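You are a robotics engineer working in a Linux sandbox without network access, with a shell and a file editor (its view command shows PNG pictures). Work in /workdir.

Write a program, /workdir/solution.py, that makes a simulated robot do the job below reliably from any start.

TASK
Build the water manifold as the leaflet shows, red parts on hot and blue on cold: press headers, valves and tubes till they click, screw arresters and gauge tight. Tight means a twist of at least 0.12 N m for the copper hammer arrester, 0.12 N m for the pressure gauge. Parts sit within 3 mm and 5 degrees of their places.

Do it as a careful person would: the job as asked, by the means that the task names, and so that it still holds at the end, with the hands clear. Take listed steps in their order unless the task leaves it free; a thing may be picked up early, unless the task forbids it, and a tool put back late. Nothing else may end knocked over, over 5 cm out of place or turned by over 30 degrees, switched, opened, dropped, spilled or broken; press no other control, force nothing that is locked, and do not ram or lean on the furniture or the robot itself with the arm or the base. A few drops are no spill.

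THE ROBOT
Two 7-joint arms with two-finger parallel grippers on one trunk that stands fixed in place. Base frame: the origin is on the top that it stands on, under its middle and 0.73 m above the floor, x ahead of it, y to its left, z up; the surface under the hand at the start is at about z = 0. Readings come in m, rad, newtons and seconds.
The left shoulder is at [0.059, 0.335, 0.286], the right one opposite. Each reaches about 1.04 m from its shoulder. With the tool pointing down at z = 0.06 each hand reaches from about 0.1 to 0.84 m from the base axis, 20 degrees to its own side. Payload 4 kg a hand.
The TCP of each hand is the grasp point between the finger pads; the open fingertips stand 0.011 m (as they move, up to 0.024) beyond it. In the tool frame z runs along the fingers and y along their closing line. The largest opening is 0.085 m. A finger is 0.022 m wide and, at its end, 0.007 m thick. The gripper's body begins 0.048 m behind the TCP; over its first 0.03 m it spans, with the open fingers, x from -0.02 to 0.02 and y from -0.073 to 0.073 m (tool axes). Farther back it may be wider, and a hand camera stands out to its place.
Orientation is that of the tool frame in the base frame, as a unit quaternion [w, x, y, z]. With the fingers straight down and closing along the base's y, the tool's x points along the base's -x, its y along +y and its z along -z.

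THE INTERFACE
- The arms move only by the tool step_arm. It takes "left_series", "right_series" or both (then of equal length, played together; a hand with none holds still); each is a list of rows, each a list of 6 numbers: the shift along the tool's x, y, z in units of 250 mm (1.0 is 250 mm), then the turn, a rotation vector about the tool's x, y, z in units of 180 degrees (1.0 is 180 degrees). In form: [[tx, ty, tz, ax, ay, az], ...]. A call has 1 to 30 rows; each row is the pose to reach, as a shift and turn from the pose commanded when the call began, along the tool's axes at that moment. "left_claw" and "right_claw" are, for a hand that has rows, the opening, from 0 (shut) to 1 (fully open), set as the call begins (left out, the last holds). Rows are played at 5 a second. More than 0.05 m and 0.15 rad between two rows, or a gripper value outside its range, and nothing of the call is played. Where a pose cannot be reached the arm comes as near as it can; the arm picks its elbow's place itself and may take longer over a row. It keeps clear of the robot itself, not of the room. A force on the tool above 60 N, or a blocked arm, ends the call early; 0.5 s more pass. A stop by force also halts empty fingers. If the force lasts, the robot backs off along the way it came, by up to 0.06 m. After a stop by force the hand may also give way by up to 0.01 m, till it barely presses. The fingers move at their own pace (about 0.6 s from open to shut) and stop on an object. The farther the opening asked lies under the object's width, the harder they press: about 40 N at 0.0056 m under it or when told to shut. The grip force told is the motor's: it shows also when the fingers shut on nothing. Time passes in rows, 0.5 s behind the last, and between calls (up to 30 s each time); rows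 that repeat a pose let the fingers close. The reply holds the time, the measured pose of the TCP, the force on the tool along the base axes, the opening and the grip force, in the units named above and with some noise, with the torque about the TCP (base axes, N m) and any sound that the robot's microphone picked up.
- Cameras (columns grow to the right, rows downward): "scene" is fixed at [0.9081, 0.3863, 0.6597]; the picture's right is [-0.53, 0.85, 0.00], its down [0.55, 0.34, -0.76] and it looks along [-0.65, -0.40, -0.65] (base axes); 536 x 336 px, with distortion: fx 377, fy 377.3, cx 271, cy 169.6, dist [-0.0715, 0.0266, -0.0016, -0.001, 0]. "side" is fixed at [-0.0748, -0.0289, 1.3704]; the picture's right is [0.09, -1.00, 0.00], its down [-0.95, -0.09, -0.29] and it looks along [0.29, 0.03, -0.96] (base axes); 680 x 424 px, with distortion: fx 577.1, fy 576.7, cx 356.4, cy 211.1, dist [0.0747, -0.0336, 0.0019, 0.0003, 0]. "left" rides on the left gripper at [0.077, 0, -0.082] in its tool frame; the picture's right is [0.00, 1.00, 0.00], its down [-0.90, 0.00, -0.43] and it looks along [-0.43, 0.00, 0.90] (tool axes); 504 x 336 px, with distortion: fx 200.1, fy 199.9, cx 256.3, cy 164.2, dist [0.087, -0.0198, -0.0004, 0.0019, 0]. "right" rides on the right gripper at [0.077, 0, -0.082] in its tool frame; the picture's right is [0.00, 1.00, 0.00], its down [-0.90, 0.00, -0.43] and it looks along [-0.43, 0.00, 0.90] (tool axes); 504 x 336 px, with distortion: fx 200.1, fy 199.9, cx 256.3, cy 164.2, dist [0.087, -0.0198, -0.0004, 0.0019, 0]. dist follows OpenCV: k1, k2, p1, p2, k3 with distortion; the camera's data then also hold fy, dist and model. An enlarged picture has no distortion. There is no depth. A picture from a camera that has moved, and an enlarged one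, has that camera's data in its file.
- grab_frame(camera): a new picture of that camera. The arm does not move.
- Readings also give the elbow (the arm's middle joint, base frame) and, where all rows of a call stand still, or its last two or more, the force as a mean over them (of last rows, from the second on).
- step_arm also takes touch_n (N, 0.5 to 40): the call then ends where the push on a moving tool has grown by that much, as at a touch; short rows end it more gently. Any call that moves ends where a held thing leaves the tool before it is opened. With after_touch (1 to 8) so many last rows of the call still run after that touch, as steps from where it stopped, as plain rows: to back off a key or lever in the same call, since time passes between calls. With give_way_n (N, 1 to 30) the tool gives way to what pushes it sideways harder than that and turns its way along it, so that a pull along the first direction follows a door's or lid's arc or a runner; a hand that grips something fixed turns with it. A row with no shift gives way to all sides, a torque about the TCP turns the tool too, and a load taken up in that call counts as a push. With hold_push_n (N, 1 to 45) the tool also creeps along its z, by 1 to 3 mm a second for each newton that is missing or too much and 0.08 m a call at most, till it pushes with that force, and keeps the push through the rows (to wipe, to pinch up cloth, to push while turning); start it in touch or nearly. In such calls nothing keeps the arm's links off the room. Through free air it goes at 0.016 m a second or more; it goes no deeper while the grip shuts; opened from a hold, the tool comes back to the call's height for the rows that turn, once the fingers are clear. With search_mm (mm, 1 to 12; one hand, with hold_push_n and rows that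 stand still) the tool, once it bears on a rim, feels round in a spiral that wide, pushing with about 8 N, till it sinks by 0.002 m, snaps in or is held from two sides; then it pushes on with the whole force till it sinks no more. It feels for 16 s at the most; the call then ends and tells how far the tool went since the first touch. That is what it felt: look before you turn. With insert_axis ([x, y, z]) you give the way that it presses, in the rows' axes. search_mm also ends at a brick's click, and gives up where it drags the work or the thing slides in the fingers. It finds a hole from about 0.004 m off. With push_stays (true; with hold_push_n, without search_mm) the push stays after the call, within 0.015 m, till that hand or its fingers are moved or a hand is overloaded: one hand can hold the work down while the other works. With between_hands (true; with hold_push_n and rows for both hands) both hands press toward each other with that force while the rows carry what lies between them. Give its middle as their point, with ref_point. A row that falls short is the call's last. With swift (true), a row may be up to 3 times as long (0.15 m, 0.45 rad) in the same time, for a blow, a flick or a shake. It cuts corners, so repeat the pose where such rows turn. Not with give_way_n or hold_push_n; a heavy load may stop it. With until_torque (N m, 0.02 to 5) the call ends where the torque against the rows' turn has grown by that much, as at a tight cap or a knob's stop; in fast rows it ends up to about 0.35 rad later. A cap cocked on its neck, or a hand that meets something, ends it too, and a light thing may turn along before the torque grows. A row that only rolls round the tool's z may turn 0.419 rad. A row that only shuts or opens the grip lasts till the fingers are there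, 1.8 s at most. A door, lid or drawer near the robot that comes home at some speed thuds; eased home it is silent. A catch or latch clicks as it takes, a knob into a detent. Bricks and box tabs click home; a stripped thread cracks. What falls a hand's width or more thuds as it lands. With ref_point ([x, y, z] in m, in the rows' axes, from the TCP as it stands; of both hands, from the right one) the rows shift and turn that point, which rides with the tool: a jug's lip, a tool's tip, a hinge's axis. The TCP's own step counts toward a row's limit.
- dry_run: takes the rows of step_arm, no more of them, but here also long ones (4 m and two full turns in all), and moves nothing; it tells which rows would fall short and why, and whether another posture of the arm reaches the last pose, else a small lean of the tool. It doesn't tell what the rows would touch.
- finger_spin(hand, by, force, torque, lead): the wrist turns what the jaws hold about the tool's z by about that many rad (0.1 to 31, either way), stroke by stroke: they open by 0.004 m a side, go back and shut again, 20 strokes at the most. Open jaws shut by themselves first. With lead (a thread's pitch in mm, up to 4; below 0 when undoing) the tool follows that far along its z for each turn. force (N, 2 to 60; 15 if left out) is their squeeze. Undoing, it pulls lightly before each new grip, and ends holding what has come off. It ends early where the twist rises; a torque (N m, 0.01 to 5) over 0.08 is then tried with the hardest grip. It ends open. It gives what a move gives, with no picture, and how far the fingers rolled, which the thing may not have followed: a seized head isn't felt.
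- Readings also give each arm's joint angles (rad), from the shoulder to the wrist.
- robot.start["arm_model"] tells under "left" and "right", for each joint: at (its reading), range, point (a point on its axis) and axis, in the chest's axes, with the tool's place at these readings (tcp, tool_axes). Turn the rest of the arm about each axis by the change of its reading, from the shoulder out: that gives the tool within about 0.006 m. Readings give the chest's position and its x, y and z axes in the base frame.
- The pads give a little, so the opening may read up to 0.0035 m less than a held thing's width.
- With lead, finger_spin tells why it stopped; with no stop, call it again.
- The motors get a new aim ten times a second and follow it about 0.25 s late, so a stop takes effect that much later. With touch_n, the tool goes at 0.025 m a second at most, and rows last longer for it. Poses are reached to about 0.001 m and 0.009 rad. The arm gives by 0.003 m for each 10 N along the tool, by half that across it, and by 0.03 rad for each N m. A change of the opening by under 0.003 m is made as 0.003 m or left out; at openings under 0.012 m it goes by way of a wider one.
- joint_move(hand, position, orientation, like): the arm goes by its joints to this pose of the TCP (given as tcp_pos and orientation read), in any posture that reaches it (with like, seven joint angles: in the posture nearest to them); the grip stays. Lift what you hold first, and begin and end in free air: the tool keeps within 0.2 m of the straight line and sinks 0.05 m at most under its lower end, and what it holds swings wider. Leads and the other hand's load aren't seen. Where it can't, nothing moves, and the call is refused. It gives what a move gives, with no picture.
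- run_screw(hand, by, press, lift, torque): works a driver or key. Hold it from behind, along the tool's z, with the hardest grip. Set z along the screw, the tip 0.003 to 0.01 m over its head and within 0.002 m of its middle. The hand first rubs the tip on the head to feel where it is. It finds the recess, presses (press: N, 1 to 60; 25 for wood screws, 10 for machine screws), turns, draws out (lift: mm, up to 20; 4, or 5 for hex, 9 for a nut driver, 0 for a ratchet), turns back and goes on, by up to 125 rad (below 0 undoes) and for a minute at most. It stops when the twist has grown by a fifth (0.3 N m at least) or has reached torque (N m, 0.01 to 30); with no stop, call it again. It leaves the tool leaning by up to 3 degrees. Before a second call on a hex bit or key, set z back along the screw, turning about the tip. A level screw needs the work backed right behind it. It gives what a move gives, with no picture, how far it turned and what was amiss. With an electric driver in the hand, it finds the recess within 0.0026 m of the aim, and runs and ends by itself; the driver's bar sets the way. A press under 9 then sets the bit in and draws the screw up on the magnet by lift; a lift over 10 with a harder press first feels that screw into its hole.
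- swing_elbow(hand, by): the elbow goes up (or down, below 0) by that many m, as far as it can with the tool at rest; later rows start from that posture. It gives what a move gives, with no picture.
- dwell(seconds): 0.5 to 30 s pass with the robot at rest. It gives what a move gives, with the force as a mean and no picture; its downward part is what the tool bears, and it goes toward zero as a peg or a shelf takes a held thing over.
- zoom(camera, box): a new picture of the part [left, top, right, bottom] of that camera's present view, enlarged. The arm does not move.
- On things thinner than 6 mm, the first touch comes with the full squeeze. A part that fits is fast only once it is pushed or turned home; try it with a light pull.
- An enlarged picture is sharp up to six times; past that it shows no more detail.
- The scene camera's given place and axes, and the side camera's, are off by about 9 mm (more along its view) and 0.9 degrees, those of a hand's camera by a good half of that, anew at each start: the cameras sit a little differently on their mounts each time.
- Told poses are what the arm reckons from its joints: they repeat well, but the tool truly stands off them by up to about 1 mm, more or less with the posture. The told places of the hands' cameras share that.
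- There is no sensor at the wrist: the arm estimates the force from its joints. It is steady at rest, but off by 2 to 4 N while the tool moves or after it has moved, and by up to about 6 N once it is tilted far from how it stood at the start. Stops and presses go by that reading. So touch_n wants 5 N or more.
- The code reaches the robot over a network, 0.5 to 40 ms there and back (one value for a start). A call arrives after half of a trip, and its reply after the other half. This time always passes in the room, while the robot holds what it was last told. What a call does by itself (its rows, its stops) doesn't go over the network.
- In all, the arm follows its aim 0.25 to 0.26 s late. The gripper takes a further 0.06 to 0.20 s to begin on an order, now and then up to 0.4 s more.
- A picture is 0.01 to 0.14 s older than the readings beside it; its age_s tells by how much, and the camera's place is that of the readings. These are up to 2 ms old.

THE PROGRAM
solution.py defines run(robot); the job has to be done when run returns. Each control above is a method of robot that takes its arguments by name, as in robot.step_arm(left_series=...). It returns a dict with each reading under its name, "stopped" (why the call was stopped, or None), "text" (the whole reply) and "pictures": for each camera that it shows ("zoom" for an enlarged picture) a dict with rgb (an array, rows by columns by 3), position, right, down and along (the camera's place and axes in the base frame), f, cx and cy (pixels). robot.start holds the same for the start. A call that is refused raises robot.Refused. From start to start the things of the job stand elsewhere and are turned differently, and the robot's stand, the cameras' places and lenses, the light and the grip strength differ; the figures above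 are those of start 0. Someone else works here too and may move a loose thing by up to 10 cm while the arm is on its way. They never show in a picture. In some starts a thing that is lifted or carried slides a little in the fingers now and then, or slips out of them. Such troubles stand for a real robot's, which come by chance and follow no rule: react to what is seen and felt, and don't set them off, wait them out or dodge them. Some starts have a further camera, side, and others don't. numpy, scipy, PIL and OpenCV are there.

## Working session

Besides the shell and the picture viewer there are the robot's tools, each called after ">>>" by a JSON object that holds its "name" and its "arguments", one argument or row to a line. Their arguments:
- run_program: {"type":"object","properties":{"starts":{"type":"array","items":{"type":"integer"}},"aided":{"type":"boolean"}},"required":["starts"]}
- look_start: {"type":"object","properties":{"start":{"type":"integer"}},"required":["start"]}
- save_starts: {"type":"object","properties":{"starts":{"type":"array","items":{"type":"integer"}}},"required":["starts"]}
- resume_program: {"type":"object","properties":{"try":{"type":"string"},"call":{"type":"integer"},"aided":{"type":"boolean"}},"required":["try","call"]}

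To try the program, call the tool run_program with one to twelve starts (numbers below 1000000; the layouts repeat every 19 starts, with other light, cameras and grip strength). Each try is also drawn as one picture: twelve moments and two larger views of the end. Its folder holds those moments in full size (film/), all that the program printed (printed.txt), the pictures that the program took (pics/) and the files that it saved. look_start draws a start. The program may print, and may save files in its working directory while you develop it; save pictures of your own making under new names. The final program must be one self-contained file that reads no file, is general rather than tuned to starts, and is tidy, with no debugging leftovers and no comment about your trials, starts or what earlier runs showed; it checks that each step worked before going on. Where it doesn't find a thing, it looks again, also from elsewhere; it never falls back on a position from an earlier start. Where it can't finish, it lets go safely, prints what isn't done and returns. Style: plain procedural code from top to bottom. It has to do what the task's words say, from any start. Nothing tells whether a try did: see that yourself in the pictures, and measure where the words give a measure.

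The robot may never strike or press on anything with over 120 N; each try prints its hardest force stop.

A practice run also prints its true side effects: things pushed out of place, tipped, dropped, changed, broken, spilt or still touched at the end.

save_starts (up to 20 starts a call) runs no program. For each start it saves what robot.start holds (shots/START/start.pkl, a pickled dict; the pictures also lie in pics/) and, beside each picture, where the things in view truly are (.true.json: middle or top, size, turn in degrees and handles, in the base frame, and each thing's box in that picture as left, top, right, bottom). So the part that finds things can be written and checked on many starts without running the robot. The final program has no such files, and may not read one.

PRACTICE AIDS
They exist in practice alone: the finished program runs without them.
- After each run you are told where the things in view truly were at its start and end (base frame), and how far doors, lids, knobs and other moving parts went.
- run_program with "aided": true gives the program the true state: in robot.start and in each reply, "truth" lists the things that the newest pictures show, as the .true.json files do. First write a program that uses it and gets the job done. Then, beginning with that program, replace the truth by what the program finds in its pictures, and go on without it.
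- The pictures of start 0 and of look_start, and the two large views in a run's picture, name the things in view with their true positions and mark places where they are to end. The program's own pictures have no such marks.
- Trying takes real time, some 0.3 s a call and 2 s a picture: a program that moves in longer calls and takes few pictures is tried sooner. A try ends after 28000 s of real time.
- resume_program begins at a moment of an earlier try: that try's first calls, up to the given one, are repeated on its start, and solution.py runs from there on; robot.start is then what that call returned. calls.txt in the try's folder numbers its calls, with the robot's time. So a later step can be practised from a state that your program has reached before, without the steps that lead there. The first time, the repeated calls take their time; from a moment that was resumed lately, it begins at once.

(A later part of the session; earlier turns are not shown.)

```bash
cd /workdir && cat src/g_plan.py
```

```text
# ---------------------------------------------------------------- choosing a grasp

SCREWED = ("gauge", "arrester")
# Grasps from above: the point between the pads (mm), the width, the headings of the tool (degrees), and a cost.
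TOP_GRASPS = {
    "header": [((0, y, z), 30, (90, 270), abs(y) / 40 + (z - 24) / 8) for y in (0, -12, 12, -25, 25) for z in (24, 30)],
    "valve": [((0, 0, 44), 25.4, (0, 180), 5), ((6.25, 0, 32), 37.9, (90, 270), 0)],
    "arrester": [((0, 0, 85), 26.9, range(0, 360, 30), 0)],
    "gauge": [((0, 0, 38), 48, range(0, 360, 15), 0)],
    "tube": [((0, 0, z), 16, range(0, 360, 30), (z - 58) / 20) for z in (58, 75)],
}
# Grasps across a lying part: the point between the pads, the width, the line that they have to close along, and a cost.
SIDE_GRASPS = {
    "valve": [((6.25, 0, z), 37.9, X, abs(z - 30) / 12) for z in (30, 20, 40)] + [((0, 0, z), 25.4, Y, 1.5) for z in (14, 46)]
             + [((0, 0, z), 25.4, None, 5) for z in (-1, 61)],
    "arrester": [((0, 0, z), 26.9, None, abs(z - 58) / 25) for z in (58, 70, 45, 84, 30)] + [((0, 0, 5), 23, None, 4)],
    "tube": [((0, 0, z), 16, None, abs(z - 50) / 25) for z in (50, 65, 35, 80, 12)],
    "gauge": [((0, 0, 38), 48, None, 0), ((0, 0, 7), 23, None, 2)],
}
NO_PLAN = dict(cost=np.inf)


def upright(part):
    return part["pose"][2, 2] > 0.98


def upside_down(part):
    return part["pose"][2, 2] < -0.98


def perched(part):
    return part.get("perched", False)


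def pinch(frame, width, depth):
    """The tool pointing down the frame's z, with the frame's origin that deep between the fingers."""
    return frame @ DOWN @ shift(z=depth - fingertip(width))


def lying_frame(part):
    """Axes along a lying part, level across it, and upward."""
    axis = part["pose"][:3, 2]
    across = np.cross(Z, axis) / norm(np.cross(Z, axis))
    frame = np.eye(4)
    frame[:3, :3] = np.c_[axis, across, np.cross(axis, across)]
    return frame


def top_grasps(part, pose):
    return [(pinch(pose @ shift(*np.multiply(point, MM)) @ turn(Z * heading * DEG) @ turn(Y * lean * DEG), width * MM, 0.01),
             width * MM, cost + abs(lean) / 5)
            for point, width, headings, cost in TOP_GRASPS[part["kind"]] for heading in headings for lean in (0, -8, 8, -16, 16)]


def side_grasps(part):
    """Grasps across a part that lies or leans. A header is taken by a stub, or by the hexagon under it."""
    kind, pose, ways = part["kind"], part["pose"], []
    frame, floor = lying_frame(part), corners(part)[:, 2].min()
    places = SIDE_GRASPS.get(kind) or [((0, y, 49), 18.5, Y, abs(y) / 30) for y in PORTS[part["name"].split()[0]][-3:-1]]
    for (place, width, line, cost), tilt, roll in itertools.product(places, range(-90, 91, 10), (0, -12, 12, -22, 22, -35, 35)):
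        point, axes = apply(pose, np.array([place]) * MM)[0], frame @ turn(X * roll * DEG) @ turn(Y * tilt * DEG)
        askew = line is not None and abs(axes[:3, 1] @ pose[:3, :3] @ line) < 0.935
        if axes[2, 2] < 0.45 or askew or kind == "header" and (tilt < 0 or roll):
            continue
        depth = min((point[2] - floor - 0.0022 - np.abs(axes[2, :2]) @ [0.011, width * MM / 2 + 0.011]) / axes[2, 2], 0.008)
        for less, heading in itertools.product((0, 0.005) if perched(part) else (0,), (0, np.pi)):
            if depth - less > (0.0012 if roll or less else -0.003):
                ways.append((pinch(shift(*point) @ axes @ turn(Z * heading), width * MM, depth - less), width * MM, cost + abs(roll) / 8 + 200 * less))
    if kind == "valve":
        centre = shift(*pose[:3, 3] + 0.03 * pose[:3, 2]) @ frame
        ways += [(pinch(centre @ turn(X * roll * DEG) @ shift(y=aside) @ turn(Z * heading * DEG), 0.06, depth), 0.06, 1 + (depth < 0) + 200 * abs(aside))
                 for heading in (90, 270) for roll in (0, -8, 8, -16, 16, -30, 30) for depth in (0.005, -0.004) for aside in (0, -0.006, 0.006)]
    return ways


def grasps(part):
    """Ways to take a part as it rests: the tool's pose, the width and a cost."""
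    kind, pose = part["kind"], part["pose"]
    if upright(part):
        return top_grasps(part, pose)
    if not upside_down(part):
        return side_grasps(part)
    point, width = SIDE_GRASPS[kind][0][:2]
    centre = pose @ shift(*np.multiply(point, MM)) @ DOWN
    ways = [(pinch(centre @ turn(Z * heading * DEG) @ turn(Y * lean * DEG), width * MM, depth), width * MM, 0)
            for heading in range(90, 450, 180 if kind == "valve" else 30) for lean in (-55, -40, 40, 55) for depth in (0.006, -0.004)]
    return ways + (top_grasps(part, pose @ END_OVER_END[kind]) if kind in END_OVER_END else [])


def pose_costs(hand, poses, width, things):
    """For each tool pose: what it costs to come down to it, the posture there, and how wide the fingers may open."""
    costs, joints, openings = np.full(len(poses), np.inf), np.zeros((len(poses), 7)), np.zeros(len(poses))
    shut = clearance(place_balls(poses, gripper_balls(width)), things)
    some = np.flatnonzero(shut > 0.0012)
    if len(some):
        options, cost = postures(hand, np.r_[poses[some], shift(z=0.05) @ poses[some]])
        cost = (cost[:len(some)] + cost[len(some):]) / 2
        reached = np.isfinite(cost).any(1)
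        some, options, cost = some[reached], options[:len(some)][reached], cost[reached]
    if len(some):
        best = np.argsort(cost, axis=1)[:, :4]
        options, cost = np.take_along_axis(options, best[..., None], 1), np.take_along_axis(cost, best, 1)
        cost[clearance(forward(hand, options)[1][..., [0, 1, 4, 5, 6], :], things) < 0.005] = np.inf
        gaps = np.minimum(shut[some], [clearance(place_balls(poses[some], gripper_balls(width + extra)), things) for extra in (0.014, 0.007)])
        gaps = np.minimum(gaps, clearance(place_balls(shift(z=0.04) @ poses[some], gripper_balls(width + 0.007)), things))
        tight = np.where(gaps > 0.0012, np.maximum(0.006 - gaps, 0) ** 2 / 0.002 ** 2, np.inf) + [[0], [1.2]]
        costs[some], joints[some] = cost.min(1) + tight.min(0), options[np.arange(len(some)), cost.argmin(1)]
        openings[some] = width + np.where(tight.argmin(0), 0.007, 0.014)
    return costs, joints, openings


def by_width(ways):
    for width in sorted({way[1] for way in ways}):
        yield width, [np.array(column) for column in zip(*[way for way in ways if way[1] == width])]


def ease(part, things):
    """The cost of the easiest grasp of a part among these things."""
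    return min((costs + pose_costs(hand, poses, width, things)[0]).min() for width, (poses, _, costs) in by_width(grasps(part)) for hand in HANDS)


def plan(part, goals, goal_costs, steepest):
    """The best hand, grasp and goal for moving a part, with the tool no further than so steep from upright at the goal."""
    things, best = others(part), NO_PLAN
    goals, goal_costs = goals[np.isfinite(goal_costs)], goal_costs[np.isfinite(goal_costs)]
    ways = [(pose, width, cost, inv(part["pose"]) @ pose) for pose, width, cost in grasps(part)]
    ways = [way for way in ways if len(goals) and (goals[0] @ way[3])[2, 2] < -np.cos(steepest)]
    for hand, (width, (poses, _, costs, holds)) in itertools.product(HANDS, by_width(ways)):
        pick_costs, pick_joints, openings = pose_costs(hand, poses, width, things)
        costs = costs + pick_costs + (2 + poses[:, 2, 2] + (goals[0] @ holds)[:, 2, 2]) ** 2 + 0.7 * (hand != state.get("hand", hand))
        costs += [4 * sum(hand == h and np.abs(hold - old).max() < 0.02 for h, old in part.get("tried", [])) for hold in holds]
        for k in np.argsort(costs)[:12 + 150 // len(goals)]:
            if costs[k] + goal_costs.min() < best["cost"]:
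                place_costs, joints, releases = pose_costs(hand, goals @ holds[k], width, things)
                total = costs[k] + goal_costs + place_costs + 0.2 * np.abs(joints - pick_joints[k]).max(1)
                if total.min() < best["cost"]:
                    best = dict(cost=total.min(), hand=hand, hold=holds[k], grasp=poses[k], width=width, opening=openings[k],
                                goal=goals[total.argmin()], release=releases[total.argmin()], aim="table")
    return best


def plan_mounting(part, target):
    goals = target @ yaws(12 if part["kind"] in ROUND else 1)
    return dict(plan(part, goals, np.zeros(len(goals)), (3 if part["kind"] in SCREWED else 20) * DEG), aim="place")


def free_places(part, rest, target):
    """Poses on free spots of the table that a hand can also reach the part's place on the board from, and their costs."""
    things, spots = others(part), table_spots(0.03)
    ring = np.concatenate([yaws(12)[:, :3, 0] * radius for radius in (0.015, 0.035, 0.06)]) + 0.012 * Z
    spots = spots[clearance(as_balls(spots[:, None] + ring), things) > 0.004]
    spots = spots[on_table(spots, 0.08)]
    costs = []
    for hand in HANDS:
        down = postures(hand, np.array([shift(*spot + 0.08 * Z) @ DOWN @ turn(Z * np.pi) for spot in spots]))[1].min(1)
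        leaning = [pinch(target @ shift(z=0.06) @ turn(Z * a * DEG) @ turn(Y * 10 * DEG), 0.03, 0) for a in range(0, 360, 45)]
        costs.append(down + postures(hand, np.array(leaning))[1].min())
    room = clearance(as_balls(spots[:, None] + 0.16 * Z, 0.15), things)
    costs = np.min(costs, axis=0) + 3 * norm(spots - target[:3, 3], axis=1) + 3 * norm(spots - middle(part), axis=1) - 20 * np.minimum(room, 0)
    costs += sum(5 * (norm(spots - spot, axis=1) < 0.06) for spot, slant in part.get("stays", []) if abs(slant - rest[2, 2]) < 0.3)
    poses, pose_cost = [np.zeros((0, 4, 4))], []
    while len(poses) < 8 and np.isfinite(costs).any():
        spot = spots[costs.argmin()]
        poses.append(shift(*spot) @ yaws(18) @ rest)
        pose_cost += [costs.min()] * 18
        costs = np.where(norm(spots - spot, axis=1) < 0.085, np.inf, costs)
    poses = np.concatenate(poses)
    return poses, np.where(room_at(part, shift(z=0.01) @ poses) > 0.012, pose_cost, np.inf)


def room_at(part, poses):
    return clearance(place_balls(poses, as_balls(part["shape"]["skin"])), others(part))


def plan_standing(part, target):
    """Stand a part up where a hand can take it in a way that also suits its place."""
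    goals, costs = free_places(part, np.eye(4), target)
    things, later = others(part), [np.full(len(goals), 20.0)]
    for hand, (width, (holds, _, extras)) in itertools.product(HANDS, by_width(top_grasps(part, np.eye(4)))):
        if part["kind"] not in ROUND:
            extras = extras + pose_costs(hand, target @ holds, width, things)[0]
            later += [extras[k] + pose_costs(hand, goals @ holds[k], width, things)[0] for k in np.argsort(extras)[:4] if extras[k] < 20]
    return plan(part, goals, costs + np.min(later, axis=0) - np.min(later, initial=20), 72 * DEG)


def all_rests(part):
    return [rest @ flip for rest in rests(part["name"]) for flip in (np.eye(4), END_OVER_END.get(part["kind"])) if flip is not None]


def as_it_rests(part):
    """The rest that is nearest to a part's pose; if none is near, the part is only laid level and left to roll."""
    rest = max(all_rests(part), key=lambda pose: pose[2, :3] @ part["pose"][2, :3])
    return rest if rest[2, :3] @ part["pose"][2, :3] > 0.85 else resting(part["name"], rotvec(inv(lying_frame(part)) @ part["pose"]))


def plan_lying(part, target, rest):
    """Lay a part where a hand that leans toward its top can take it to stand it up."""
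    goals, costs = free_places(part, rest, target)
    holds = [(cost, inv(rest) @ pose, width) for pose, width, cost in grasps(dict(part, pose=rest))]
    holds = sorted([way for way in holds if -0.8 < way[1][2, 2] < -0.45], key=lambda way: way[0])[:6]
    later = [pose_costs(hand, goals @ hold, width, others(part))[0] for hand in HANDS for _, hold, width in holds]
    return plan(part, goals, costs + np.min(later, axis=0), 60 * DEG) if later else NO_PLAN


def plan_shifting(part, target):
    return plan_lying(part, target, as_it_rests(part))


def plan_laying(part, target):
    rolls = yaws(12)[:6 if part["kind"] in ROUND else 1]
    options = [plan_lying(part, target, rest @ roll) for rest in all_rests(part) if abs(rest[2, 2]) < 0.7 for roll in rolls]
    return min(options, key=lambda option: option["cost"])


def plan_fetching(part, target):
    """Bring a part out into the open as it rests; each time to another spot and facing another way."""
    goals, costs = free_places(part, as_it_rests(part), target)
    return plan(part, goals, costs + np.random.default_rng(len(part["detours"])).uniform(0, 3, len(costs)), 50 * DEG)


def plan_pushing(part, _):
    """Push a lying part along or across its length with the shut fingers, to where there is room to take it."""
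    things, best = others(part), NO_PLAN
    leans = np.array([turn(X * a * DEG) @ turn(Y * b * DEG) @ turn(Z * c * DEG) @ DOWN
                      for a in (0, -20, 20, -35, 35) for b in (0, -20, 20, -35, 35) for c in range(0, 360, 90)])
    fingers = apply(leans, gripper_balls(0)[:FINGER_POINTS, :3])
    for frame, distance in itertools.product(lying_frame(part) @ turn(Y * np.arcsin(part["pose"][2, 2])) @ yaws(4), (0.018, 0.035, 0.06, 0.1, 0.16, 0.23)):
        way = frame[:3, 0] * distance
        if room_at(part, np.array([shift(*way * k / 4) @ part["pose"] for k in np.arange(0.25, 4.1, 0.25)])).min() < -0.002 or not on_table(middle(part)[None] + way, 0.05)[0]:
            continue
        rear = (corners(part) - middle(part)) @ frame[:3, 0]
        for height, hand in itertools.product((0.004, 0.0175), HANDS):
            lowest = fingers[..., 2].min(1)
            front = np.where(fingers[..., 2] < lowest[:, None] + 0.025 - height, fingers[..., 0], -1).max(1)
            starts = shift(*middle(part)[:2]) @ frame @ leans
            starts[:, :3, 3] += np.outer(rear.min() - 0.004 - front, frame[:3, 0]) + np.outer(height - lowest, Z)
            tips = apply(starts, np.array([[0, 0, fingertip(0)]]))[:, 0]
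            starts[:, :3, 3] -= np.outer((tips - middle(part)) @ frame[:3, 1], frame[:3, 1])
            costs = 6 * (1 + starts[:, 2, 2]) + 20 * distance + 100 * height + pose_costs(hand, starts, 0, things + [part])[0]
            for k in np.arange(distance, 0, -0.03) / distance:
                costs[costs < best["cost"]] += pose_costs(hand, shift(*k * way) @ starts[costs < best["cost"]], 0, things)[0] * 0.015 / distance
            if costs.min() < best["cost"]:
                later = ease(dict(part, pose=shift(*way) @ part["pose"]), things)
                if costs.min() + later < best["cost"]:
                    best = dict(cost=costs.min() + later, hand=hand, grasp=starts[costs.argmin()], way=way,
                                goal=shift(*way) @ part["pose"], aim="push")
    return best


def plan_move(part, target):
    """The next move for a part: onto its place, else upright onto a free spot, else to where it can be stood up."""
    if upright(part):
        planners = (plan_mounting, 0), (plan_standing, 7)
    elif upside_down(part):
        planners = (plan_laying, 0), (plan_fetching, 7)
    else:
        planners = (plan_standing, 0), (plan_shifting, 5), (plan_pushing, 8), (plan_fetching, 12)
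    best, detours = NO_PLAN, part.setdefault("detours", [])
    for planner, extra in planners:
        extra *= 1 + 0.6 * detours.count(planner.__name__)
        if best["cost"] > extra + 4:
            option = planner(part, target)
            best = min(best, dict(option, cost=option["cost"] + extra, by=planner.__name__), key=lambda choice: choice["cost"])
    detours.append(best.get("by"))
    return best
```

```bash
cd /workdir && cat src/d_motion.py
```

```text
# ---------------------------------------------------------------- moving

def call(control, **arguments):
    """Use a control of the robot and keep its readings."""
    reply = getattr(state["robot"], control)(**arguments)
    state["readings"].update(reply)
    state["clicks"] += "snap" in str(reply.get("heard")) or "click" in str(reply.get("heard"))
    trace(control, arguments, reply)  #dev
    return reply


def reading(hand, name):
    return np.array(state["readings"][f"{hand}_{name}"], float)


def tool(hand):
    pose = shift(*reading(hand, "tcp_pos"))
    pose[:3, :3] = Rotation.from_quat(np.roll(reading(hand, "orientation"), -1)).as_matrix()
    return pose


def aim(hand):
    """The commanded pose; after a stop or a push it is not known, and the measured one stands in."""
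    return state["aim"].get(hand, tool(hand))


def step(hand, change, stride=0.03, rests=0, **options):
    """Move the tool straight by a change of pose given in its own axes."""
    offset, rotation = change[:3, 3], rotvec(change)
    count = int(np.clip(np.ceil(max(norm(offset) / stride, norm(rotation) / 0.12)), 1, 30 - rests))
    rows = [np.r_[offset / 0.25, rotation / np.pi] * min(k / count, 1) for k in range(1, count + rests + 1)]
    before = state["aim"].pop(hand, None)
    reply = call("step_arm", **{hand + "_series": np.array(rows).tolist()}, **options)
    if before is not None and not reply["stopped"] and "hold_push_n" not in options and "out of reach" not in reply["text"]:
        state["aim"][hand] = before @ change
    return reply


def move(hand, pose, **options):
    return step(hand, inv(aim(hand)) @ pose, **options)


def rise(hand, height, **options):
    return move(hand, shift(z=height) @ aim(hand), **options)


def open_to(hand, width):
    """Set the fingers and return the opening that they came to."""
    step(hand, np.eye(4), **{hand + "_claw": float(np.clip(width / 0.085, 0, 1))})
    return float(reading(hand, "gripper_width"))


def others(part):
    return [item for item in state["things"] if item is not part and not item.get("lost")]


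def other_hand(hand):
    return HANDS[hand == "left"]


def other_arm(hand):
    other = other_hand(hand)
    pose, links = forward(other, reading(other, "joint angles"))
    balls = np.r_[links, [[*(pose[:3, 3] - back * pose[:3, 2]), 0.08] for back in (0.03, 0.13, 0.22, 0.31)]]
    columns = [dict(centre=ball[:3], half=np.full(3, ball[3]), round=True) for ball in balls]
    return dict(pose=np.eye(4), shape=dict(solids=columns, centre=np.zeros(3), radius=2))


def stretch_is_clear(hand, start, goal, balls, things):
    """Check a straight stretch in joint space; near its ends it may be as tight as the ends are."""
    poses, links = forward(hand, np.linspace(start, goal, int(np.abs(goal - start).max() / 0.04) + 4))
    gap = clearance(place_balls(poses, balls), things)
    needed = np.full(len(gap), 0.025)
    for end in (0, -1):
        needed = np.minimum(needed, min(gap[end], 0.02) - 0.002 + 0.1 * norm(poses[:, :3, 3] - poses[end, :3, 3], axis=1))
    if (gap <= needed).any():
        return False
    gap = clearance(links[:, [0, 1, 2, 4, 5, 6]], things)
    return (gap > min(gap[0] - 0.003, 0)).all()


def nearest_postures(hand, poses, joints):
    """For each tool pose the posture nearest to the given one, and how far the joints turn to it."""
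    options, cost = postures(hand, poses)
    change = np.abs(options - joints).max(-1) + np.where(np.isfinite(cost), 0, np.inf)
    return options[np.arange(len(options)), change.argmin(1)], change.min(1)


def exits(hand, joints, balls, things):
    """The posture itself and those that the tool gets to from it in a straight line, up or backward, with the distances."""
    pose = forward(hand, joints)[0]
    least = min(clearance(place_balls(pose[None], balls), things)[0] - 0.001, 0.003)
    ways = [(0.0, joints)]
    for way in (Z, -pose[:3, 2])[:1 + (pose[2, 2] > -0.98)]:
        line = np.array([shift(*way * 0.01 * k) @ pose for k in range(29)])
        clear = np.minimum.accumulate(clearance(place_balls(line, balls), things)) > least
        posture = joints
        for k in (2, 5, 9, 14, 20, 28):
            (posture,), (change,) = nearest_postures(hand, line[k], posture)
            if not clear[k] or change > 0.7:
                break
            ways.append((0.01 * k, posture))
    return ways


def waypoints(hand, start, goal, balls, things):
    """Postures in free air between start and goal: beside the straight line as low as they can be, above it, and at random."""
    ends = forward(hand, np.array([start, goal]))[0][:, :3, 3] * [1, 1, 0]
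    offsets = np.r_[np.zeros((1, 3)), 0.11 * yaws(6)[:, :3, 0], 0.22 * yaws(8)[:, :3, 0]]
    found = [(start + goal) / 2 + np.random.default_rng(0).normal(0, 0.4, (30, 7))]
    for share in np.linspace(0, 1, 5):
        between = start + share * (goal - start)
        poses = np.tile(forward(hand, between)[0], (len(offsets), 16, 1, 1))
        poses[..., :3, 3] = ends[0] + share * (ends[1] - ends[0]) + offsets[:, None] + np.linspace(0.05, 0.425, 16)[:, None] * Z
        lowest = (clearance(place_balls(poses, balls), things) > 0.027).argmax(1)
        joints, change = nearest_postures(hand, np.r_[poses[np.arange(len(offsets)), lowest], poses[0, 4::3]], between)
        found.append(joints[change < 1.2])
    found = np.clip(np.concatenate(found), JOINT_LOW + 0.05, JOINT_HIGH - 0.05)
    return found[clearance(place_balls(forward(hand, found)[0], balls), things) > 0.02]


def find_way(hand, start, goal, balls, things, laden, further):
    """Postures from start to goal: straight out (by some steps further, if asked), through the air in joint space and straight in.
    A load is carried low and over the bare table where that can be done."""
    outs, ins = (ways[min(further, len(ways) - 1):] for ways in (exits(hand, end, balls, things) for end in (start, goal)))
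    for (_, a), (_, b) in sorted(itertools.product(outs, ins), key=lambda pair: pair[0][0] + pair[1][0]):
        if not laden and stretch_is_clear(hand, a, b, balls, things):
            return [a, b]
    nodes = np.r_[[joints for _, joints in outs + ins], waypoints(hand, start, goal, balls, things)]
    first, second = np.triu_indices(len(nodes), 1)
    poses = forward(hand, np.linspace(nodes[first], nodes[second], 9, axis=1))[0]
    line, risk = poses[..., :3, 3], 1
    if laden:
        crowded = clearance(as_balls(line[:, 1:, None] * [1, 1, 0] + 0.025 * Z, 0.02), things) < 0
        risk = 1 + line[:, 1:, 2] / 0.05 + 6 * (crowded | ~on_table(line[:, 1:], 0.05))
    cost = (norm(np.diff(line, axis=1), axis=2) * risk).sum(1) + 0.1 * np.abs(nodes[first] - nodes[second]).max(1) + 0.05
    cost[clearance(place_balls(poses[:, 2:-2:2], balls[::11]), things).min(1) < 0] = np.inf
    graph = np.full((len(nodes) + 2,) * 2, np.inf)
    graph[first, second] = graph[second, first] = cost
    graph[-2, :len(outs)] = [0.01 + 5 * distance for distance, _ in outs]
    graph[len(outs):len(outs + ins), -1] = [0.01 + 5 * distance for distance, _ in ins]
    checked = set()
    for _ in range(400):
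        before, path = dijkstra(graph, indices=len(nodes), return_predecessors=True)[1], [len(nodes) + 1]
        while before[path[0]] >= 0:
            path.insert(0, before[path[0]])
        for a, b in zip(path[1:-2], path[2:-1]):
            if (a, b) not in checked and not stretch_is_clear(hand, nodes[a], nodes[b], balls, things):
                graph[a, b] = graph[b, a] = np.inf
                break
            checked.add((a, b))
        else:
            return list(nodes[path[1:-1]])
    return []


def go_to_posture(hand, start, joints, pose=None):
    """One straight stretch in joint space, halved where the tool would swing wide or dip."""
    line = forward(hand, np.linspace(start, joints, 11))[0][:, :3, 3]
    if norm(line - np.linspace(line[0], line[-1], 11), axis=1).max() > 0.15 or line[:, 2].min() < line[[0, -1], 2].min() - 0.035:
        go_to_posture(hand, start, (start + joints) / 2)
        start = (start + joints) / 2
        return go_to_posture(hand, start, joints, pose)
    pose = forward(hand, joints)[0] if pose is None else pose
    quaternion = np.roll(Rotation.from_matrix(pose[:3, :3]).as_quat(), 1)
    reply = call("joint_move", hand=hand, position=pose[:3, 3].tolist(), orientation=quaternion.tolist(), like=joints.tolist())
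    state["aim"][hand] = pose
    if reply["stopped"] or norm(tool(hand)[:3, 3] - pose[:3, 3]) > 0.01:
        del state["aim"][hand]
        raise Trouble(f"the {hand} arm was stopped on its way: {reply['stopped']}")


def glide(hand, pose, balls, things):
    """Go straight to a pose, feeling the way where it is narrow."""
    narrow = clearance(place_balls(np.linspace(aim(hand), pose, 12), balls), things).min() < 0.008
    if move(hand, pose, stride=0.02, **dict(touch_n=14) if narrow else {})["stopped"]:
        raise Trouble(f"the {hand} hand met something on its way")


def travel(hand, pose, load=None, then=None):
    """Go to a pose by a clear way. The load is a held part; then is a pose to be reached from there in a straight line."""
    balls = gripper_balls(reading(hand, "gripper_width"))
    if load is not None:
        balls = np.r_[balls, as_balls(apply(inv(load["hold"]), load["shape"]["skin"]), 0.004)]
    things = others(load) + [other_arm(hand)]
    options, cost = postures(hand, np.array([pose, pose if then is None else then]))
    cost = cost.sum(0) + 0.4 * np.abs(options[0] - reading(hand, "joint angles")).max(1)
    choices, refusals = [k for k in np.argsort(cost)[:6] if np.isfinite(cost[k])], 0
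    while choices:
        choice = choices.pop(0)
        start, goal = reading(hand, "joint angles"), options[0, choice]
        path = find_way(hand, start, goal, balls, things, load is not None, min(refusals, 2))
        if not path:
            continue
        if not np.array_equal(path[0], start):
            glide(hand, forward(hand, path[0])[0] @ inv(forward(hand, start)[0]) @ aim(hand), balls, things)
        try:
            for here, there in zip(path, path[1:]):
                go_to_posture(hand, here, there, pose if np.array_equal(there, goal) else None)
        except state["robot"].Refused:
            log("refused", hand, here, there, sys.exc_info()[1])  #dev
            refusals += 1
            choices += [choice] * (refusals < 4)
            continue
        if not np.array_equal(path[-1], goal):
            glide(hand, pose, balls, things)
        return
    snap(dict(hand=hand, pose=pose, then=then, load=load and load["name"]))  #dev
    raise Trouble(f"no clear way for the {hand} arm")


def park(hand):
    """Fold an arm away to its own side."""
    joints = np.array([1.2 * SIDE[hand], 0.0, 0.0, 1.55, 0.0, 1.59, 0.0]) * JOINT_SIGNS[hand]
    pose = forward(hand, joints)[0]
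    if norm(tool(hand)[:3, 3] - pose[:3, 3]) > 0.03:
        travel(hand, pose)
```

```bash
cd /workdir && cat src/h_job.py
```

```text
# ---------------------------------------------------------------- handling the parts

# Heights (m) of a part's foot over its place: where it meets the rim of what takes it, and where it bears before going home.
RIM = {"header": 0.0163, "gauge": 0.01, "arrester": 0.01, "valve": 0.017, "tube": 0.017}
BEARS = {"header": 0.0015, "gauge": 0.006, "arrester": 0.006, "valve": 0.0012, "tube": 0.0012}


def lower(hand, pose, beyond=0.0):
    """Go down gently to a pose, or a little beyond, till something is touched. Returns how high above the pose the tool ended."""
    height = np.inf
    while True:
        stopped = move(hand, shift(z=-beyond) @ pose, touch_n=8)["stopped"]
        before, height = height, tool(hand)[2, 3] - pose[2, 3]
        if not stopped or height < 0.002 or height > before - 0.0015:
            return height


def headroom(pose, width, part):
    """How far a hand at this pose has to rise to have its fingers well above the part."""
    return corners(part)[:, 2].max() + 0.02 - apply(pose, gripper_balls(width)[:FINGER_POINTS, :3])[:, 2].min()


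def lift_clear(hand, part):
    for _ in range(2):
        height = headroom(tool(hand), float(reading(hand, "gripper_width")), part)
        if height > 0.004:
            rise(hand, height, stride=0.012)


def centre_on_hub(gauge, picture):
    """The rim of the dial glints, so an upright gauge is placed by the black hub of its needle. Returns how dark that is."""
    offsets = grid((-0.007, -0.007), (0.007, 0.007), 0.0002)
    rings = (gauge["pose"][:3, 3] + 0.0485 * Z + offsets)[:, None] + 0.0014 * yaws(12)[:, :3, 0]
    brightness = picture["rgb"][..., 0][pixel_index(picture, rings)].mean(1)
    gauge["pose"] = shift(*offsets[brightness.argmin()]) @ gauge["pose"]
    return 1 - brightness.min() / (np.median(brightness) + 1)


def face_handle(valve, picture):
    """The body of a standing valve looks alike from all sides, so it is turned to where the colour of its handle shows."""
    fit([valve], [picture], ON_TABLE, reaches=(6, 4, 2.5))
    poses = valve["pose"] @ yaws(90)
    valve["pose"] = poses[likeness(valve["name"], poses, [picture]).argmax()]


def measure(hand, part):
    """Correct a resting part's pose from a close picture. Returns whether it was there."""
    picture, before = take_of(hand, corners(part)), part["pose"]
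    note_known([picture], others(part))
    if part["kind"] == "valve" and (upright(part) or upside_down(part)):
        face_handle(part, picture)
    if part["kind"] == "gauge" and upright(part):
        share = centre_on_hub(part, picture)
    else:
        share = fit([part], [picture], ANYHOW / 4 if perched(part) else ON_TABLE, reaches=(6, 4, 2.5, 1.5, 1))[0]
    score = likeness(part["name"], part["pose"][None], [picture])[0]
    log("measure", part["name"], share, score, pp(inv(before) @ part["pose"]), error(part))  #dev
    least_share, least_score = (0.35, 0.22) if part.pop("just_found", False) else (0.58, 0.3)
    if share < least_share or score < least_score:
        part["pose"] = before
    return part["pose"] is not before


def recognise(part, pictures, spots, least):
    """The best sighting of a lost part: back in the hole or on the seat where it last was, on the table, or lying anyhow."""
    name, bare = part["name"], spots[clearance(as_balls(spots[:, None] + 0.012 * Z), others(None)) > 0]
    found = detect(name, 1, pictures, bare, least)
    found += rate(name, [polish(name, home, pictures, [], ON_TABLE) for home in part.get("homes", [])], pictures, ON_TABLE)
    if max([item["rating"] for item in found] + [0]) < 0.5:
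        found += detect(name, 1, pictures, spots, least, ANYHOW)
    log("sightings", [(round(item["rating"], 2), perched(item), error(item)) for item in found])  #dev
    return max([item for item in found if item["rating"] > least], key=lambda item: item["rating"] * (1 - 0.15 * perched(item)), default=None)


def find_again(part):
    """Look for a part that isn't where it was: round its last place first, then all over the table, and closer where in doubt."""
    part["lost"] = True
    point, pictures, spots = middle(part) * [1, 1, 0], [], apply(state["board"]["pose"], grid(*TABLE))
    rounds = [(functools.partial(look_at, point + 0.05 * yaws(3)[:, :3, 0], 0.3), 0.16, 0.36),
              (functools.partial(look_at, point - 0.13 * yaws(5)[:, :3, 0], 0.3), 0.3, 0.33)]
    rounds += [(functools.partial(look_round, distance, places), 2, min(least, 0.32)) for distance, places, least in SURVEY_VIEWS]
    for look, radius, least in rounds:
        pictures += look()
        found = pictures and recognise(part, pictures, spots[norm(spots - point, axis=1) < radius], 0.2)
        if found and found["rating"] < 0.5:
            closer = look_at([middle(found)] * 3, 0.24) or pictures
            found = recognise(part, closer, spots[norm((spots - middle(found))[:, :2], axis=1) < 0.07], least)
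        if found:
            break
    else:
        raise Trouble(f"the {part['name']} was not found again")
    # Which end is which does not show, so a part is taken to have turned as little as it could.
    before, moved = part["pose"], (middle(found) - middle(part)) * [1, 1, 0]
    poses = [found["pose"] @ flip for flip in (np.eye(4), END_OVER_END.get(part["kind"])) if flip is not None]
    pose = max(poses, key=lambda p: p[2, 1] * before[2, 1] + p[:3, 2] @ (0.5 * before[:3, 2] + 0.2 * moved / (norm(moved) + MM)))
    doubtful = part.get("doubtful") or norm(pose - before) > 0.1
    part.update(pose=pose, perched=perched(found), lost=False, doubtful=doubtful, just_found=True)
    log("found again", part["name"], perched(part), pp(pose), error(part))  #dev


def ready_fingers(hand, width):
    """Set the empty fingers for the next move; where there is no room for that, the arm folds away first."""
    gaps = [clearance(place_balls(tool(hand)[None], gripper_balls(opening)), others(None))[0]
            for opening in np.linspace(reading(hand, "gripper_width"), width, 4)]
    if min(gaps) < min(gaps[0] - 0.001, 0.005):
        log("no room to open", np.array(gaps) * 1000)  #dev
        park(hand)
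    open_to(hand, width)


def approach(hand, part, move_):
    """Bring the fingers over the part, look, and lower them. Returns the grasp, or None if the move has to be planned anew."""
    planned, width = part["pose"], move_.get("width", 0)
    park(other_hand(hand))
    ready_fingers(hand, move_.get("opening", 0))
    lift = shift(z=headroom(move_["grasp"], width + 0.014, part))
    travel(hand, lift @ move_["grasp"], then=move_["grasp"])
    if not measure(hand, part):
        part["lost"] = True
        return None
    if part["kind"] in ROUND and abs(planned[2, 2]) > 0.98:
        part["pose"] = shift(*(part["pose"] - planned)[:3, 3]) @ planned
    grasp = part["pose"] @ inv(planned) @ move_["grasp"]
    if norm(rotvec(inv(grasp) @ move_["grasp"])) > 0.3 or not np.isfinite(pose_costs(hand, grasp[None], width, others(part))[0][0]):
        return None
    move(hand, lift @ grasp)
    if lower(hand, grasp) > 0.003:
        raise Trouble(f"the fingers met something beside the {part['name']}")
    return grasp


def grip(hand, part, grasp, move_):
    """Shut the fingers on the part and lift it."""
    width = open_to(hand, 0)
    log("grip", part["name"], width * 1000, error(part))  #dev
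    if abs(width - move_["width"]) > 0.004:
        open_to(hand, max(width + 0.007, move_["opening"]))
        raise Trouble(f"the grip on the {part['name']} failed")
    off = (inv(grasp) @ tool(hand))[:3, 3]
    part.update(hold=move_["hold"] @ shift(off[0], 0, off[2]), width=width, homes=[part["pose"]] * int(upright(part) or upside_down(part)), perched=False)
    rise(hand, 0.035, stride=0.012)
    check_grip(hand, part)


def holds(hand, part):
    return "hold" in part and reading(hand, "gripper_width") > 0.003


def check_grip(hand, part):
    part["pose"] = tool(hand) @ inv(part["hold"])
    if abs(reading(hand, "gripper_width") - part["width"]) > 0.006:
        raise Trouble(f"the {part['name']} slipped in the fingers")


def check_hold(hand, part, picture):
    """See whether the part still sits in the fingers as it was taken, has slid down in them or has turned."""
    expected, views = tool(hand) @ inv(part["hold"]), []
    for slide, sideways, tilt, doubt in ((0.01, 0.01, 0.01, 0), (6, 0.01, 0.01, 0.1), (5, 3, 6, 0.25)):
        part["pose"] = expected
        share = fit([part], [picture], np.r_[np.array([sideways, sideways, slide]) * MM, np.full(3, tilt * DEG)], reaches=(7, 4, 2.5, 1.5, 1))[0]
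        views.append((share - doubt, part["pose"]))
    part["pose"] = max(views, key=lambda view_: view_[0])[1]
    log("hold", np.round([v[0] for v in views], 2), pp(inv(expected) @ part["pose"]), error(part))  #dev
    if norm(rotvec(inv(expected) @ part["pose"])) > 3 * DEG:
        raise Trouble(f"the {part['name']} sits askew in the fingers")
    part["hold"] = inv(part["pose"]) @ tool(hand)


def check_handle(valve, picture):
    """The handle of a valve that is held by it has to lie flat on the pad; its outline tells."""
    model = dict(solids=[dict(piece, sharp=piece["colour"] in PORTS) for piece in valve["shape"]["solids"]])
    angles = np.arange(-48, 49, 2)
    edges = [outline_strength(picture, dict(pose=valve["pose"] @ turn(Z * angle * DEG), shape=model)) for angle in angles]
    scores = np.array([strength.sum() / (len(strength) + 15) for strength in edges])
    log("handle", angles[scores.argmax()], scores.max(), scores[np.abs(angles) <= 4].max())  #dev
    if scores.max() > scores[np.abs(angles) <= 4].max() + 0.08:
        raise Trouble(f"the {valve['name']} sits turned in the fingers")


def let_go(hand, part, opening):
    """Open the fingers and lift them clear of the part."""
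    part["pose"] = tool(hand) @ inv(part.pop("hold"))
    open_to(hand, opening)
    lift_clear(hand, part)


def set_down(hand, part, goal, opening, slack=0.0):
    """Put the held part on the table. The slack is how much further it may stand out of the fingers than is known."""
    travel(hand, shift(z=0.025 + slack) @ goal @ part["hold"], part, then=goal @ part["hold"])
    check_grip(hand, part)
    height = lower(hand, goal @ part["hold"], beyond=0.008)
    log("set down", part["name"], height * 1000)  #dev
    check_grip(hand, part)
    if height > 0.014 + slack:
        state["things"].append(thing("unknown", shift(*goal[:2, 3])))
        rise(hand, 0.03)
        raise Trouble(f"the spot for the {part['name']} was not free")
    let_go(hand, part, opening)
    part["pose"] = goal
    part.setdefault("stays", []).append((middle(part) * [1, 1, 0], goal[2, 2]))


def put_away(hand, part, rest, width):
    """Set a held part down on a free spot, upright if its hold allows, else as it rested before."""
    for pose in (np.eye(4), rest):
        goals, costs = free_places(part, pose, part["pose"])
        place_costs, _, openings = pose_costs(hand, goals @ part["hold"], width, others(part))
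        if (pose @ part["hold"])[2, 2] < -0.3 and np.isfinite(costs + place_costs).any():
            best = (costs + place_costs).argmin()
            return set_down(hand, part, goals[best], openings[best], slack=0.035)
    raise Trouble(f"there is no free spot for the {part['name']}")


def push_aside(hand, part, grasp, move_):
    way = move_["way"] / norm(move_["way"])
    line = np.array([shift(*way * k * MM) @ grasp for k in range(40)])
    slack = (clearance(place_balls(line, gripper_balls(0)), [part]) < 0).argmax() * MM
    move(hand, shift(*move_["way"] + slack * way) @ grasp, stride=0.005, touch_n=15)
    move(hand, shift(*-0.004 * way) @ aim(hand))
    lift_clear(hand, part)
    part["pose"] = move_["goal"]
    part["lost"] = perched(part) or not measure(hand, part)


def height_over(hand, part, goal):
    return (tool(hand) @ inv(part["hold"]))[2, 3] - goal[2, 3]


def press(hand, force, **options):
    """Push straight down with that force, then ease off."""
    step(hand, np.eye(4), rests=6, hold_push_n=force, insert_axis=(-tool(hand)[2, :3]).tolist(), **options)
    log("pressed", force, state["readings"].get("heard"), pp(tool(hand)), reading(hand, "contact_force"))  #dev
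    rise(hand, max(reading(hand, "contact_force")[2] - 4, 0) / 2500)


def line_up(hand, part, goal, seat):
    """See a held tube's foot and the socket close under it in one picture. Returns the goal that brings the two together."""
    picture = take_of(hand, goal[:3, 3] + [0, 0, 0.019] + 0.017 * np.r_[np.eye(3), -np.eye(3)])
    part["pose"] = tool(hand) @ inv(part["hold"])
    before = part["pose"], seat["pose"]
    shares = fit([part, seat], [picture], np.array([2, 2, 0.02, 0.3, 0.3, 0.3]) * MM, reaches=(3, 2, 1.2, 0.8))
    offset = ((seat["pose"] - before[1]) - (part["pose"] - before[0]))[:3, 3] * [1, 1, 0]
    log("line up", np.round(shares, 2), (part["pose"] - before[0])[:2, 3] * 1000, (seat["pose"] - before[1])[:2, 3] * 1000)  #dev
    part["pose"], seat["pose"] = before
    return shift(*offset) @ goal if min(shares) > 0.4 else goal


def insert(hand, part, goal, seat):
    """Bring the held part over its seat, line it up by sight and lower it in. Returns its goal as seen from there."""
    kind = part["kind"]
    for _ in range(3):
        travel(hand, shift(z=RIM[kind] + 0.022) @ goal @ part["hold"], part, then=goal @ part["hold"])
        check_grip(hand, part)
        picture = take_of(hand, np.r_[corners(part), goal[:3, 3] + 0.04 * np.r_[np.eye(3), -np.eye(3)]])
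        check_hold(hand, part, picture)
        if kind == "valve" and part["width"] > 0.03:
            check_handle(part, picture)
        known = seat["pose"]
        share = fit([seat], [picture], np.array([1.5, 1.5, 0.02, 0.3, 0.3, 2]) * MM, reaches=(3, 2, 1.2, 1))[0]
        log("seat", seat["name"], share, pp(inv(known) @ seat["pose"]), error(seat))  #dev
        if share < 0.3:
            seat["pose"] = known
        goal = seat["pose"] @ inv(known) @ goal
        over, aimed = shift(z=RIM[kind] + 0.007) @ goal @ part["hold"], goal
        if not np.isfinite(postures(hand, over)[1]).any():
            raise Trouble(f"the {hand} hand does not reach the place of the {part['name']}")
        move(hand, over)
        if kind == "tube":
            aimed = line_up(hand, part, goal, seat)
            move(hand, shift(z=RIM[kind] + 0.005) @ aimed @ part["hold"])
        lower(hand, shift(z=BEARS[kind]) @ aimed @ part["hold"], beyond=0.008)
        log("touch", part["name"], pp(inv(goal) @ tool(hand) @ inv(part["hold"])))  #dev
        if height_over(hand, part, goal) > BEARS[kind] + 0.0025:
            press(hand, 12, search_mm=4)
            log("searched", pp(inv(goal) @ tool(hand) @ inv(part["hold"])))  #dev
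        check_grip(hand, part)
        if height_over(hand, part, goal) < BEARS[kind] + 0.0025:
            return goal
        rise(hand, 0.025, stride=0.01)
    raise Trouble(f"the {part['name']} would not go onto its seat")


def screw_tight(hand):
    """Turn the held part till the twist is well over what is asked. Returns whether it came to that."""
    for _ in range(4):
        state["aim"].pop(hand, None)
        reply = call("finger_spin", hand=hand, by=25, force=15, torque=0.3, lead=2)
        log("spin", reply["stopped"], reply.get("fingers rolled"), pp(tool(hand)))  #dev
        if reply["stopped"]:
            break
    return "torque asked" in str(reply["stopped"])


def press_with_fingertips(hand, part):
    """Press a part home from above with the shut fingers."""
    top = part["shape"]["corners"][:, 2].max() - 0.021 * (part["name"] == "red header")
    poses = np.array([pinch(part["pose"] @ shift(z=top) @ heading @ turn(Y * lean * DEG), 0, 0) for heading in yaws(12) for lean in (0, 8, 16)])
    costs = pose_costs(hand, poses, 0, others(part))[0] + 30 * (1 + poses[:, 2, 2]) - poses[:, :3, 0] @ tool(hand)[:3, 0]
    pose, clicks = poses[costs.argmin()], state["clicks"]
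    open_to(hand, 0)
    travel(hand, shift(z=0.02) @ pose, then=pose)
    height = lower(hand, pose, beyond=0.005)
    log("fingertips", height * 1000)  #dev
    for force in (38, 45):
        if state["clicks"] == clicks and abs(height) < 0.005:
            press(hand, force)
    lift_clear(hand, part)


def straighten(hand, part, move_):
    """Turn a valve that sits loose on its stub till its handle points as it should; once it has clicked it is locked."""
    goal = part["pose"]
    for _ in range(3):
        angle = rotvec(goal @ inv(part["pose"]))[2] if measure(hand, part) else 0
        if abs(angle) < 2 * DEG:
            break
        grasp = part["pose"] @ move_["hold"]
        move(hand, shift(z=headroom(grasp, move_["release"], part)) @ grasp)
        if lower(hand, grasp) < 0.003:
            open_to(hand, 0)
            change = twist(shift(*part["pose"][:3, 3]), [0, 0, 0, 0, 0, angle])
            move(hand, change @ aim(hand))
            log("straighten", angle / DEG, state["readings"]["stopped"], reading(hand, "moment"))  #dev
            part["pose"] = change @ part["pose"]
            open_to(hand, move_["release"])
        lift_clear(hand, part)
    part["pose"] = goal


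def fasten(hand, part, move_, seat):
    """Put the held part on its seat and press or screw it home."""
    clicks = state["clicks"]
    goal = insert(hand, part, move_["goal"], seat)
    may_be_turned = part["kind"] == "valve" and move_["width"] < 0.03
    if part["kind"] in SCREWED:
        part["loose"] = not screw_tight(hand)
    elif state["clicks"] == clicks and not may_be_turned:
        press(hand, 30)
    let_go(hand, part, move_["release"])
    part["pose"] = goal
    if part["kind"] not in SCREWED:
        if state["clicks"] == clicks and may_be_turned:
            straighten(hand, part, move_)
        if state["clicks"] == clicks:
            press_with_fingertips(hand, part)
        part["loose"] = state["clicks"] == clicks
    if part["loose"] and part["kind"] in END_OVER_END:
        # It only clicks the right way up, and its two ends look alike.
        part["pose"] = goal @ END_OVER_END[part["kind"]] if part.get("doubtful") else goal
        part["doubtful"] = not part.get("doubtful")
    log("fastened", part["name"], not part["loose"], error(part))  #dev


def carry_out(part, move_, seat):
    """Make one planned move with a part. If it goes wrong, leave the hand empty and clear."""
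    log("move", part["name"], move_["aim"], move_["hand"], move_["cost"], pp(move_["grasp"]), "->", pp(move_["goal"]))  #dev
    hand = state["hand"] = move_["hand"]
    hold, rest = inv(part["pose"]) @ move_["grasp"], as_it_rests(part)
    try:
        grasp = approach(hand, part, move_)
        if grasp is None:
            return
        if move_["aim"] == "push":
            return push_aside(hand, part, grasp, move_)
        grip(hand, part, grasp, move_)
        if move_["aim"] == "table":
            set_down(hand, part, move_["goal"], move_["release"])
        else:
            part["homes"].append(shift(z=BEARS[part["kind"]]) @ move_["goal"])
            fasten(hand, part, move_, seat)
    except Trouble as trouble:
        print("Trying again:", trouble)
        log("TROUBLE", trouble)  #dev
        if "hold" not in part or holds(hand, part):
            part.setdefault("tried", []).append((hand, hold))
        recover(hand, part, rest)


def recover(hand, part, rest):
    """After a move that went wrong: put the part down if it is still held, and note whether it has to be looked for.
    The closing fingers may have caught a slipping part again, in a hold that is not known."""
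    taken = part.get("width")
    for last in (False, False, True):
        if "hold" in part:
            call("dwell", seconds=0.5)
            part.update(pose=tool(hand) @ inv(part["hold"]), width=float(reading(hand, "gripper_width")))
            part["lost"] = last or abs(part["width"] - taken) > 0.003
        if holds(hand, part) and not last:
            try:
                put_away(hand, part, rest, max(taken, part["width"]))
            except Trouble as trouble:
                print("Trying again:", trouble)
                log("TROUBLE", trouble)  #dev
        elif holds(hand, part):
            lower(hand, shift(z=-corners(part)[:, 2].min()) @ tool(hand), beyond=0.005)
            let_go(hand, part, max(taken, part["width"]) + 0.01)
        else:
            part.pop("hold", None)
    lift_clear(hand, part)


def mount(name, seat, place):
    """Mount one part of this name at a place given in its seat's frame. Returns the part."""
    for _ in range(25):
        snap()  #dev
        for part in state["things"]:
            if part.get("lost"):
                find_again(part)
        target = seat["pose"] @ place
        parts = [item for item in state["things"] if item.get("loose") and item["name"] == name]
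        for part in sorted(parts, key=lambda item: norm(middle(item) - target[:3, 3]) - abs(item["pose"][2, 2])):
            move_ = plan_move(part, target)
            if np.isfinite(move_["cost"]):
                break
        else:
            raise Trouble(f"no {name} can be taken")
        carry_out(part, move_, seat)
        if not part["loose"]:
            return part
    raise Trouble(f"the {name} could not be mounted")


def make_room(steps):
    """Fetch out the parts that the growing manifold would shut in."""
    planned = {"board": state["board"]}
    for label, name, seat, place in steps:
        planned[label] = thing(name, planned[seat]["pose"] @ place)
    fixed = [item for item in state["things"] if not item.get("loose") or item["kind"] == "tube"]
    for part in [item for item in state["things"] if item.get("loose") and item["kind"] in ("valve", "arrester")] * 3:
        ahead = list(itertools.takewhile(lambda item: item["kind"] != "tube", planned.values()))
        target = [item for item in ahead if item["name"] == part["name"]][-1]
        if not upright(part) and ease(part, fixed + ahead[:[item is target for item in ahead].index(True)]) > 8:
            move_ = plan_move(part, target["pose"])
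            if np.isfinite(move_["cost"]):
                carry_out(part, move_, None)
            if part.get("lost"):
                find_again(part)


# ---------------------------------------------------------------- the job

def leaflet_steps():
    """In order: what each step is called, its part, what that sits on, and its place there (valve handles to the front)."""
    def on_port(label, name, colour, index):
        return label, name, f"{colour} header", shift(0, PORTS[colour][index] * MM, 0.034) @ turn(Z * np.pi)

    rows = [(colour, k) for colour in ("blue", "red") for k in (1, 2, 3)]
    return ([(f"{colour} header", f"{colour} header", "board", shift(ROW_X[colour] * MM, 0, 0.018)) for colour in ("blue", "red")]
            + [on_port("gauge", "gauge", "blue", 0), on_port("cold arrester", "arrester", "blue", 1), on_port("hot arrester", "arrester", "red", 0)]
            + [on_port(f"{colour} valve {k}", f"{colour} valve", colour, k - 4) for colour, k in rows]
            + [(f"{colour} tube {k}", f"{colour} tube", f"{colour} valve {k}", shift(z=0.042)) for colour, k in rows])


def build(done):
    if done: return resume_build(done)  #dev
    survey()
    make_room(leaflet_steps())
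    done["board"] = state["board"]
    for label, name, seat, place in leaflet_steps():
        done[label] = mount(name, done[seat], place)


def withdraw():
    """Put down what is still held and fold both arms away."""
    jobs = [functools.partial(recover, state["hand"], part, as_it_rests(part)) for part in state["things"] if "hold" in part]
    for job in jobs + [functools.partial(park, hand) for hand in HANDS]:
        try:
            job()
        except (Trouble, state["robot"].Refused) as trouble:
            print("While withdrawing:", trouble)


def camera_mount(hand):
    """Where a hand camera is told to sit in its tool's frame."""
    lens = state["robot"].start["pictures"][hand]
    eye = shift(*lens["position"])
    eye[:3, :3] = Rotation.from_matrix(np.c_[lens["right"], lens["down"], lens["along"]]).as_matrix()
    return inv(tool(hand)) @ eye


def run(robot):
    state.clear()
    state.update(robot=robot, readings=dict(robot.start), aim={}, clicks=0, things=[thing("stand", np.eye(4))])
    done = {}
    state["done"] = done  #dev
    restore(0)  #dev
    state["mount"] = {hand: camera_mount(hand) for hand in HANDS}
    restore(1)  #dev
    try:
        build(done)
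    except (Trouble, robot.Refused) as trouble:
        print("Stopped:", trouble)
    finally: dump()  #dev
    withdraw()
    missing = [label for label, *_ in leaflet_steps() if label not in done]
    print("Not done: " + ", ".join(missing) if missing else "The manifold is built.")
    dump()  #dev
```

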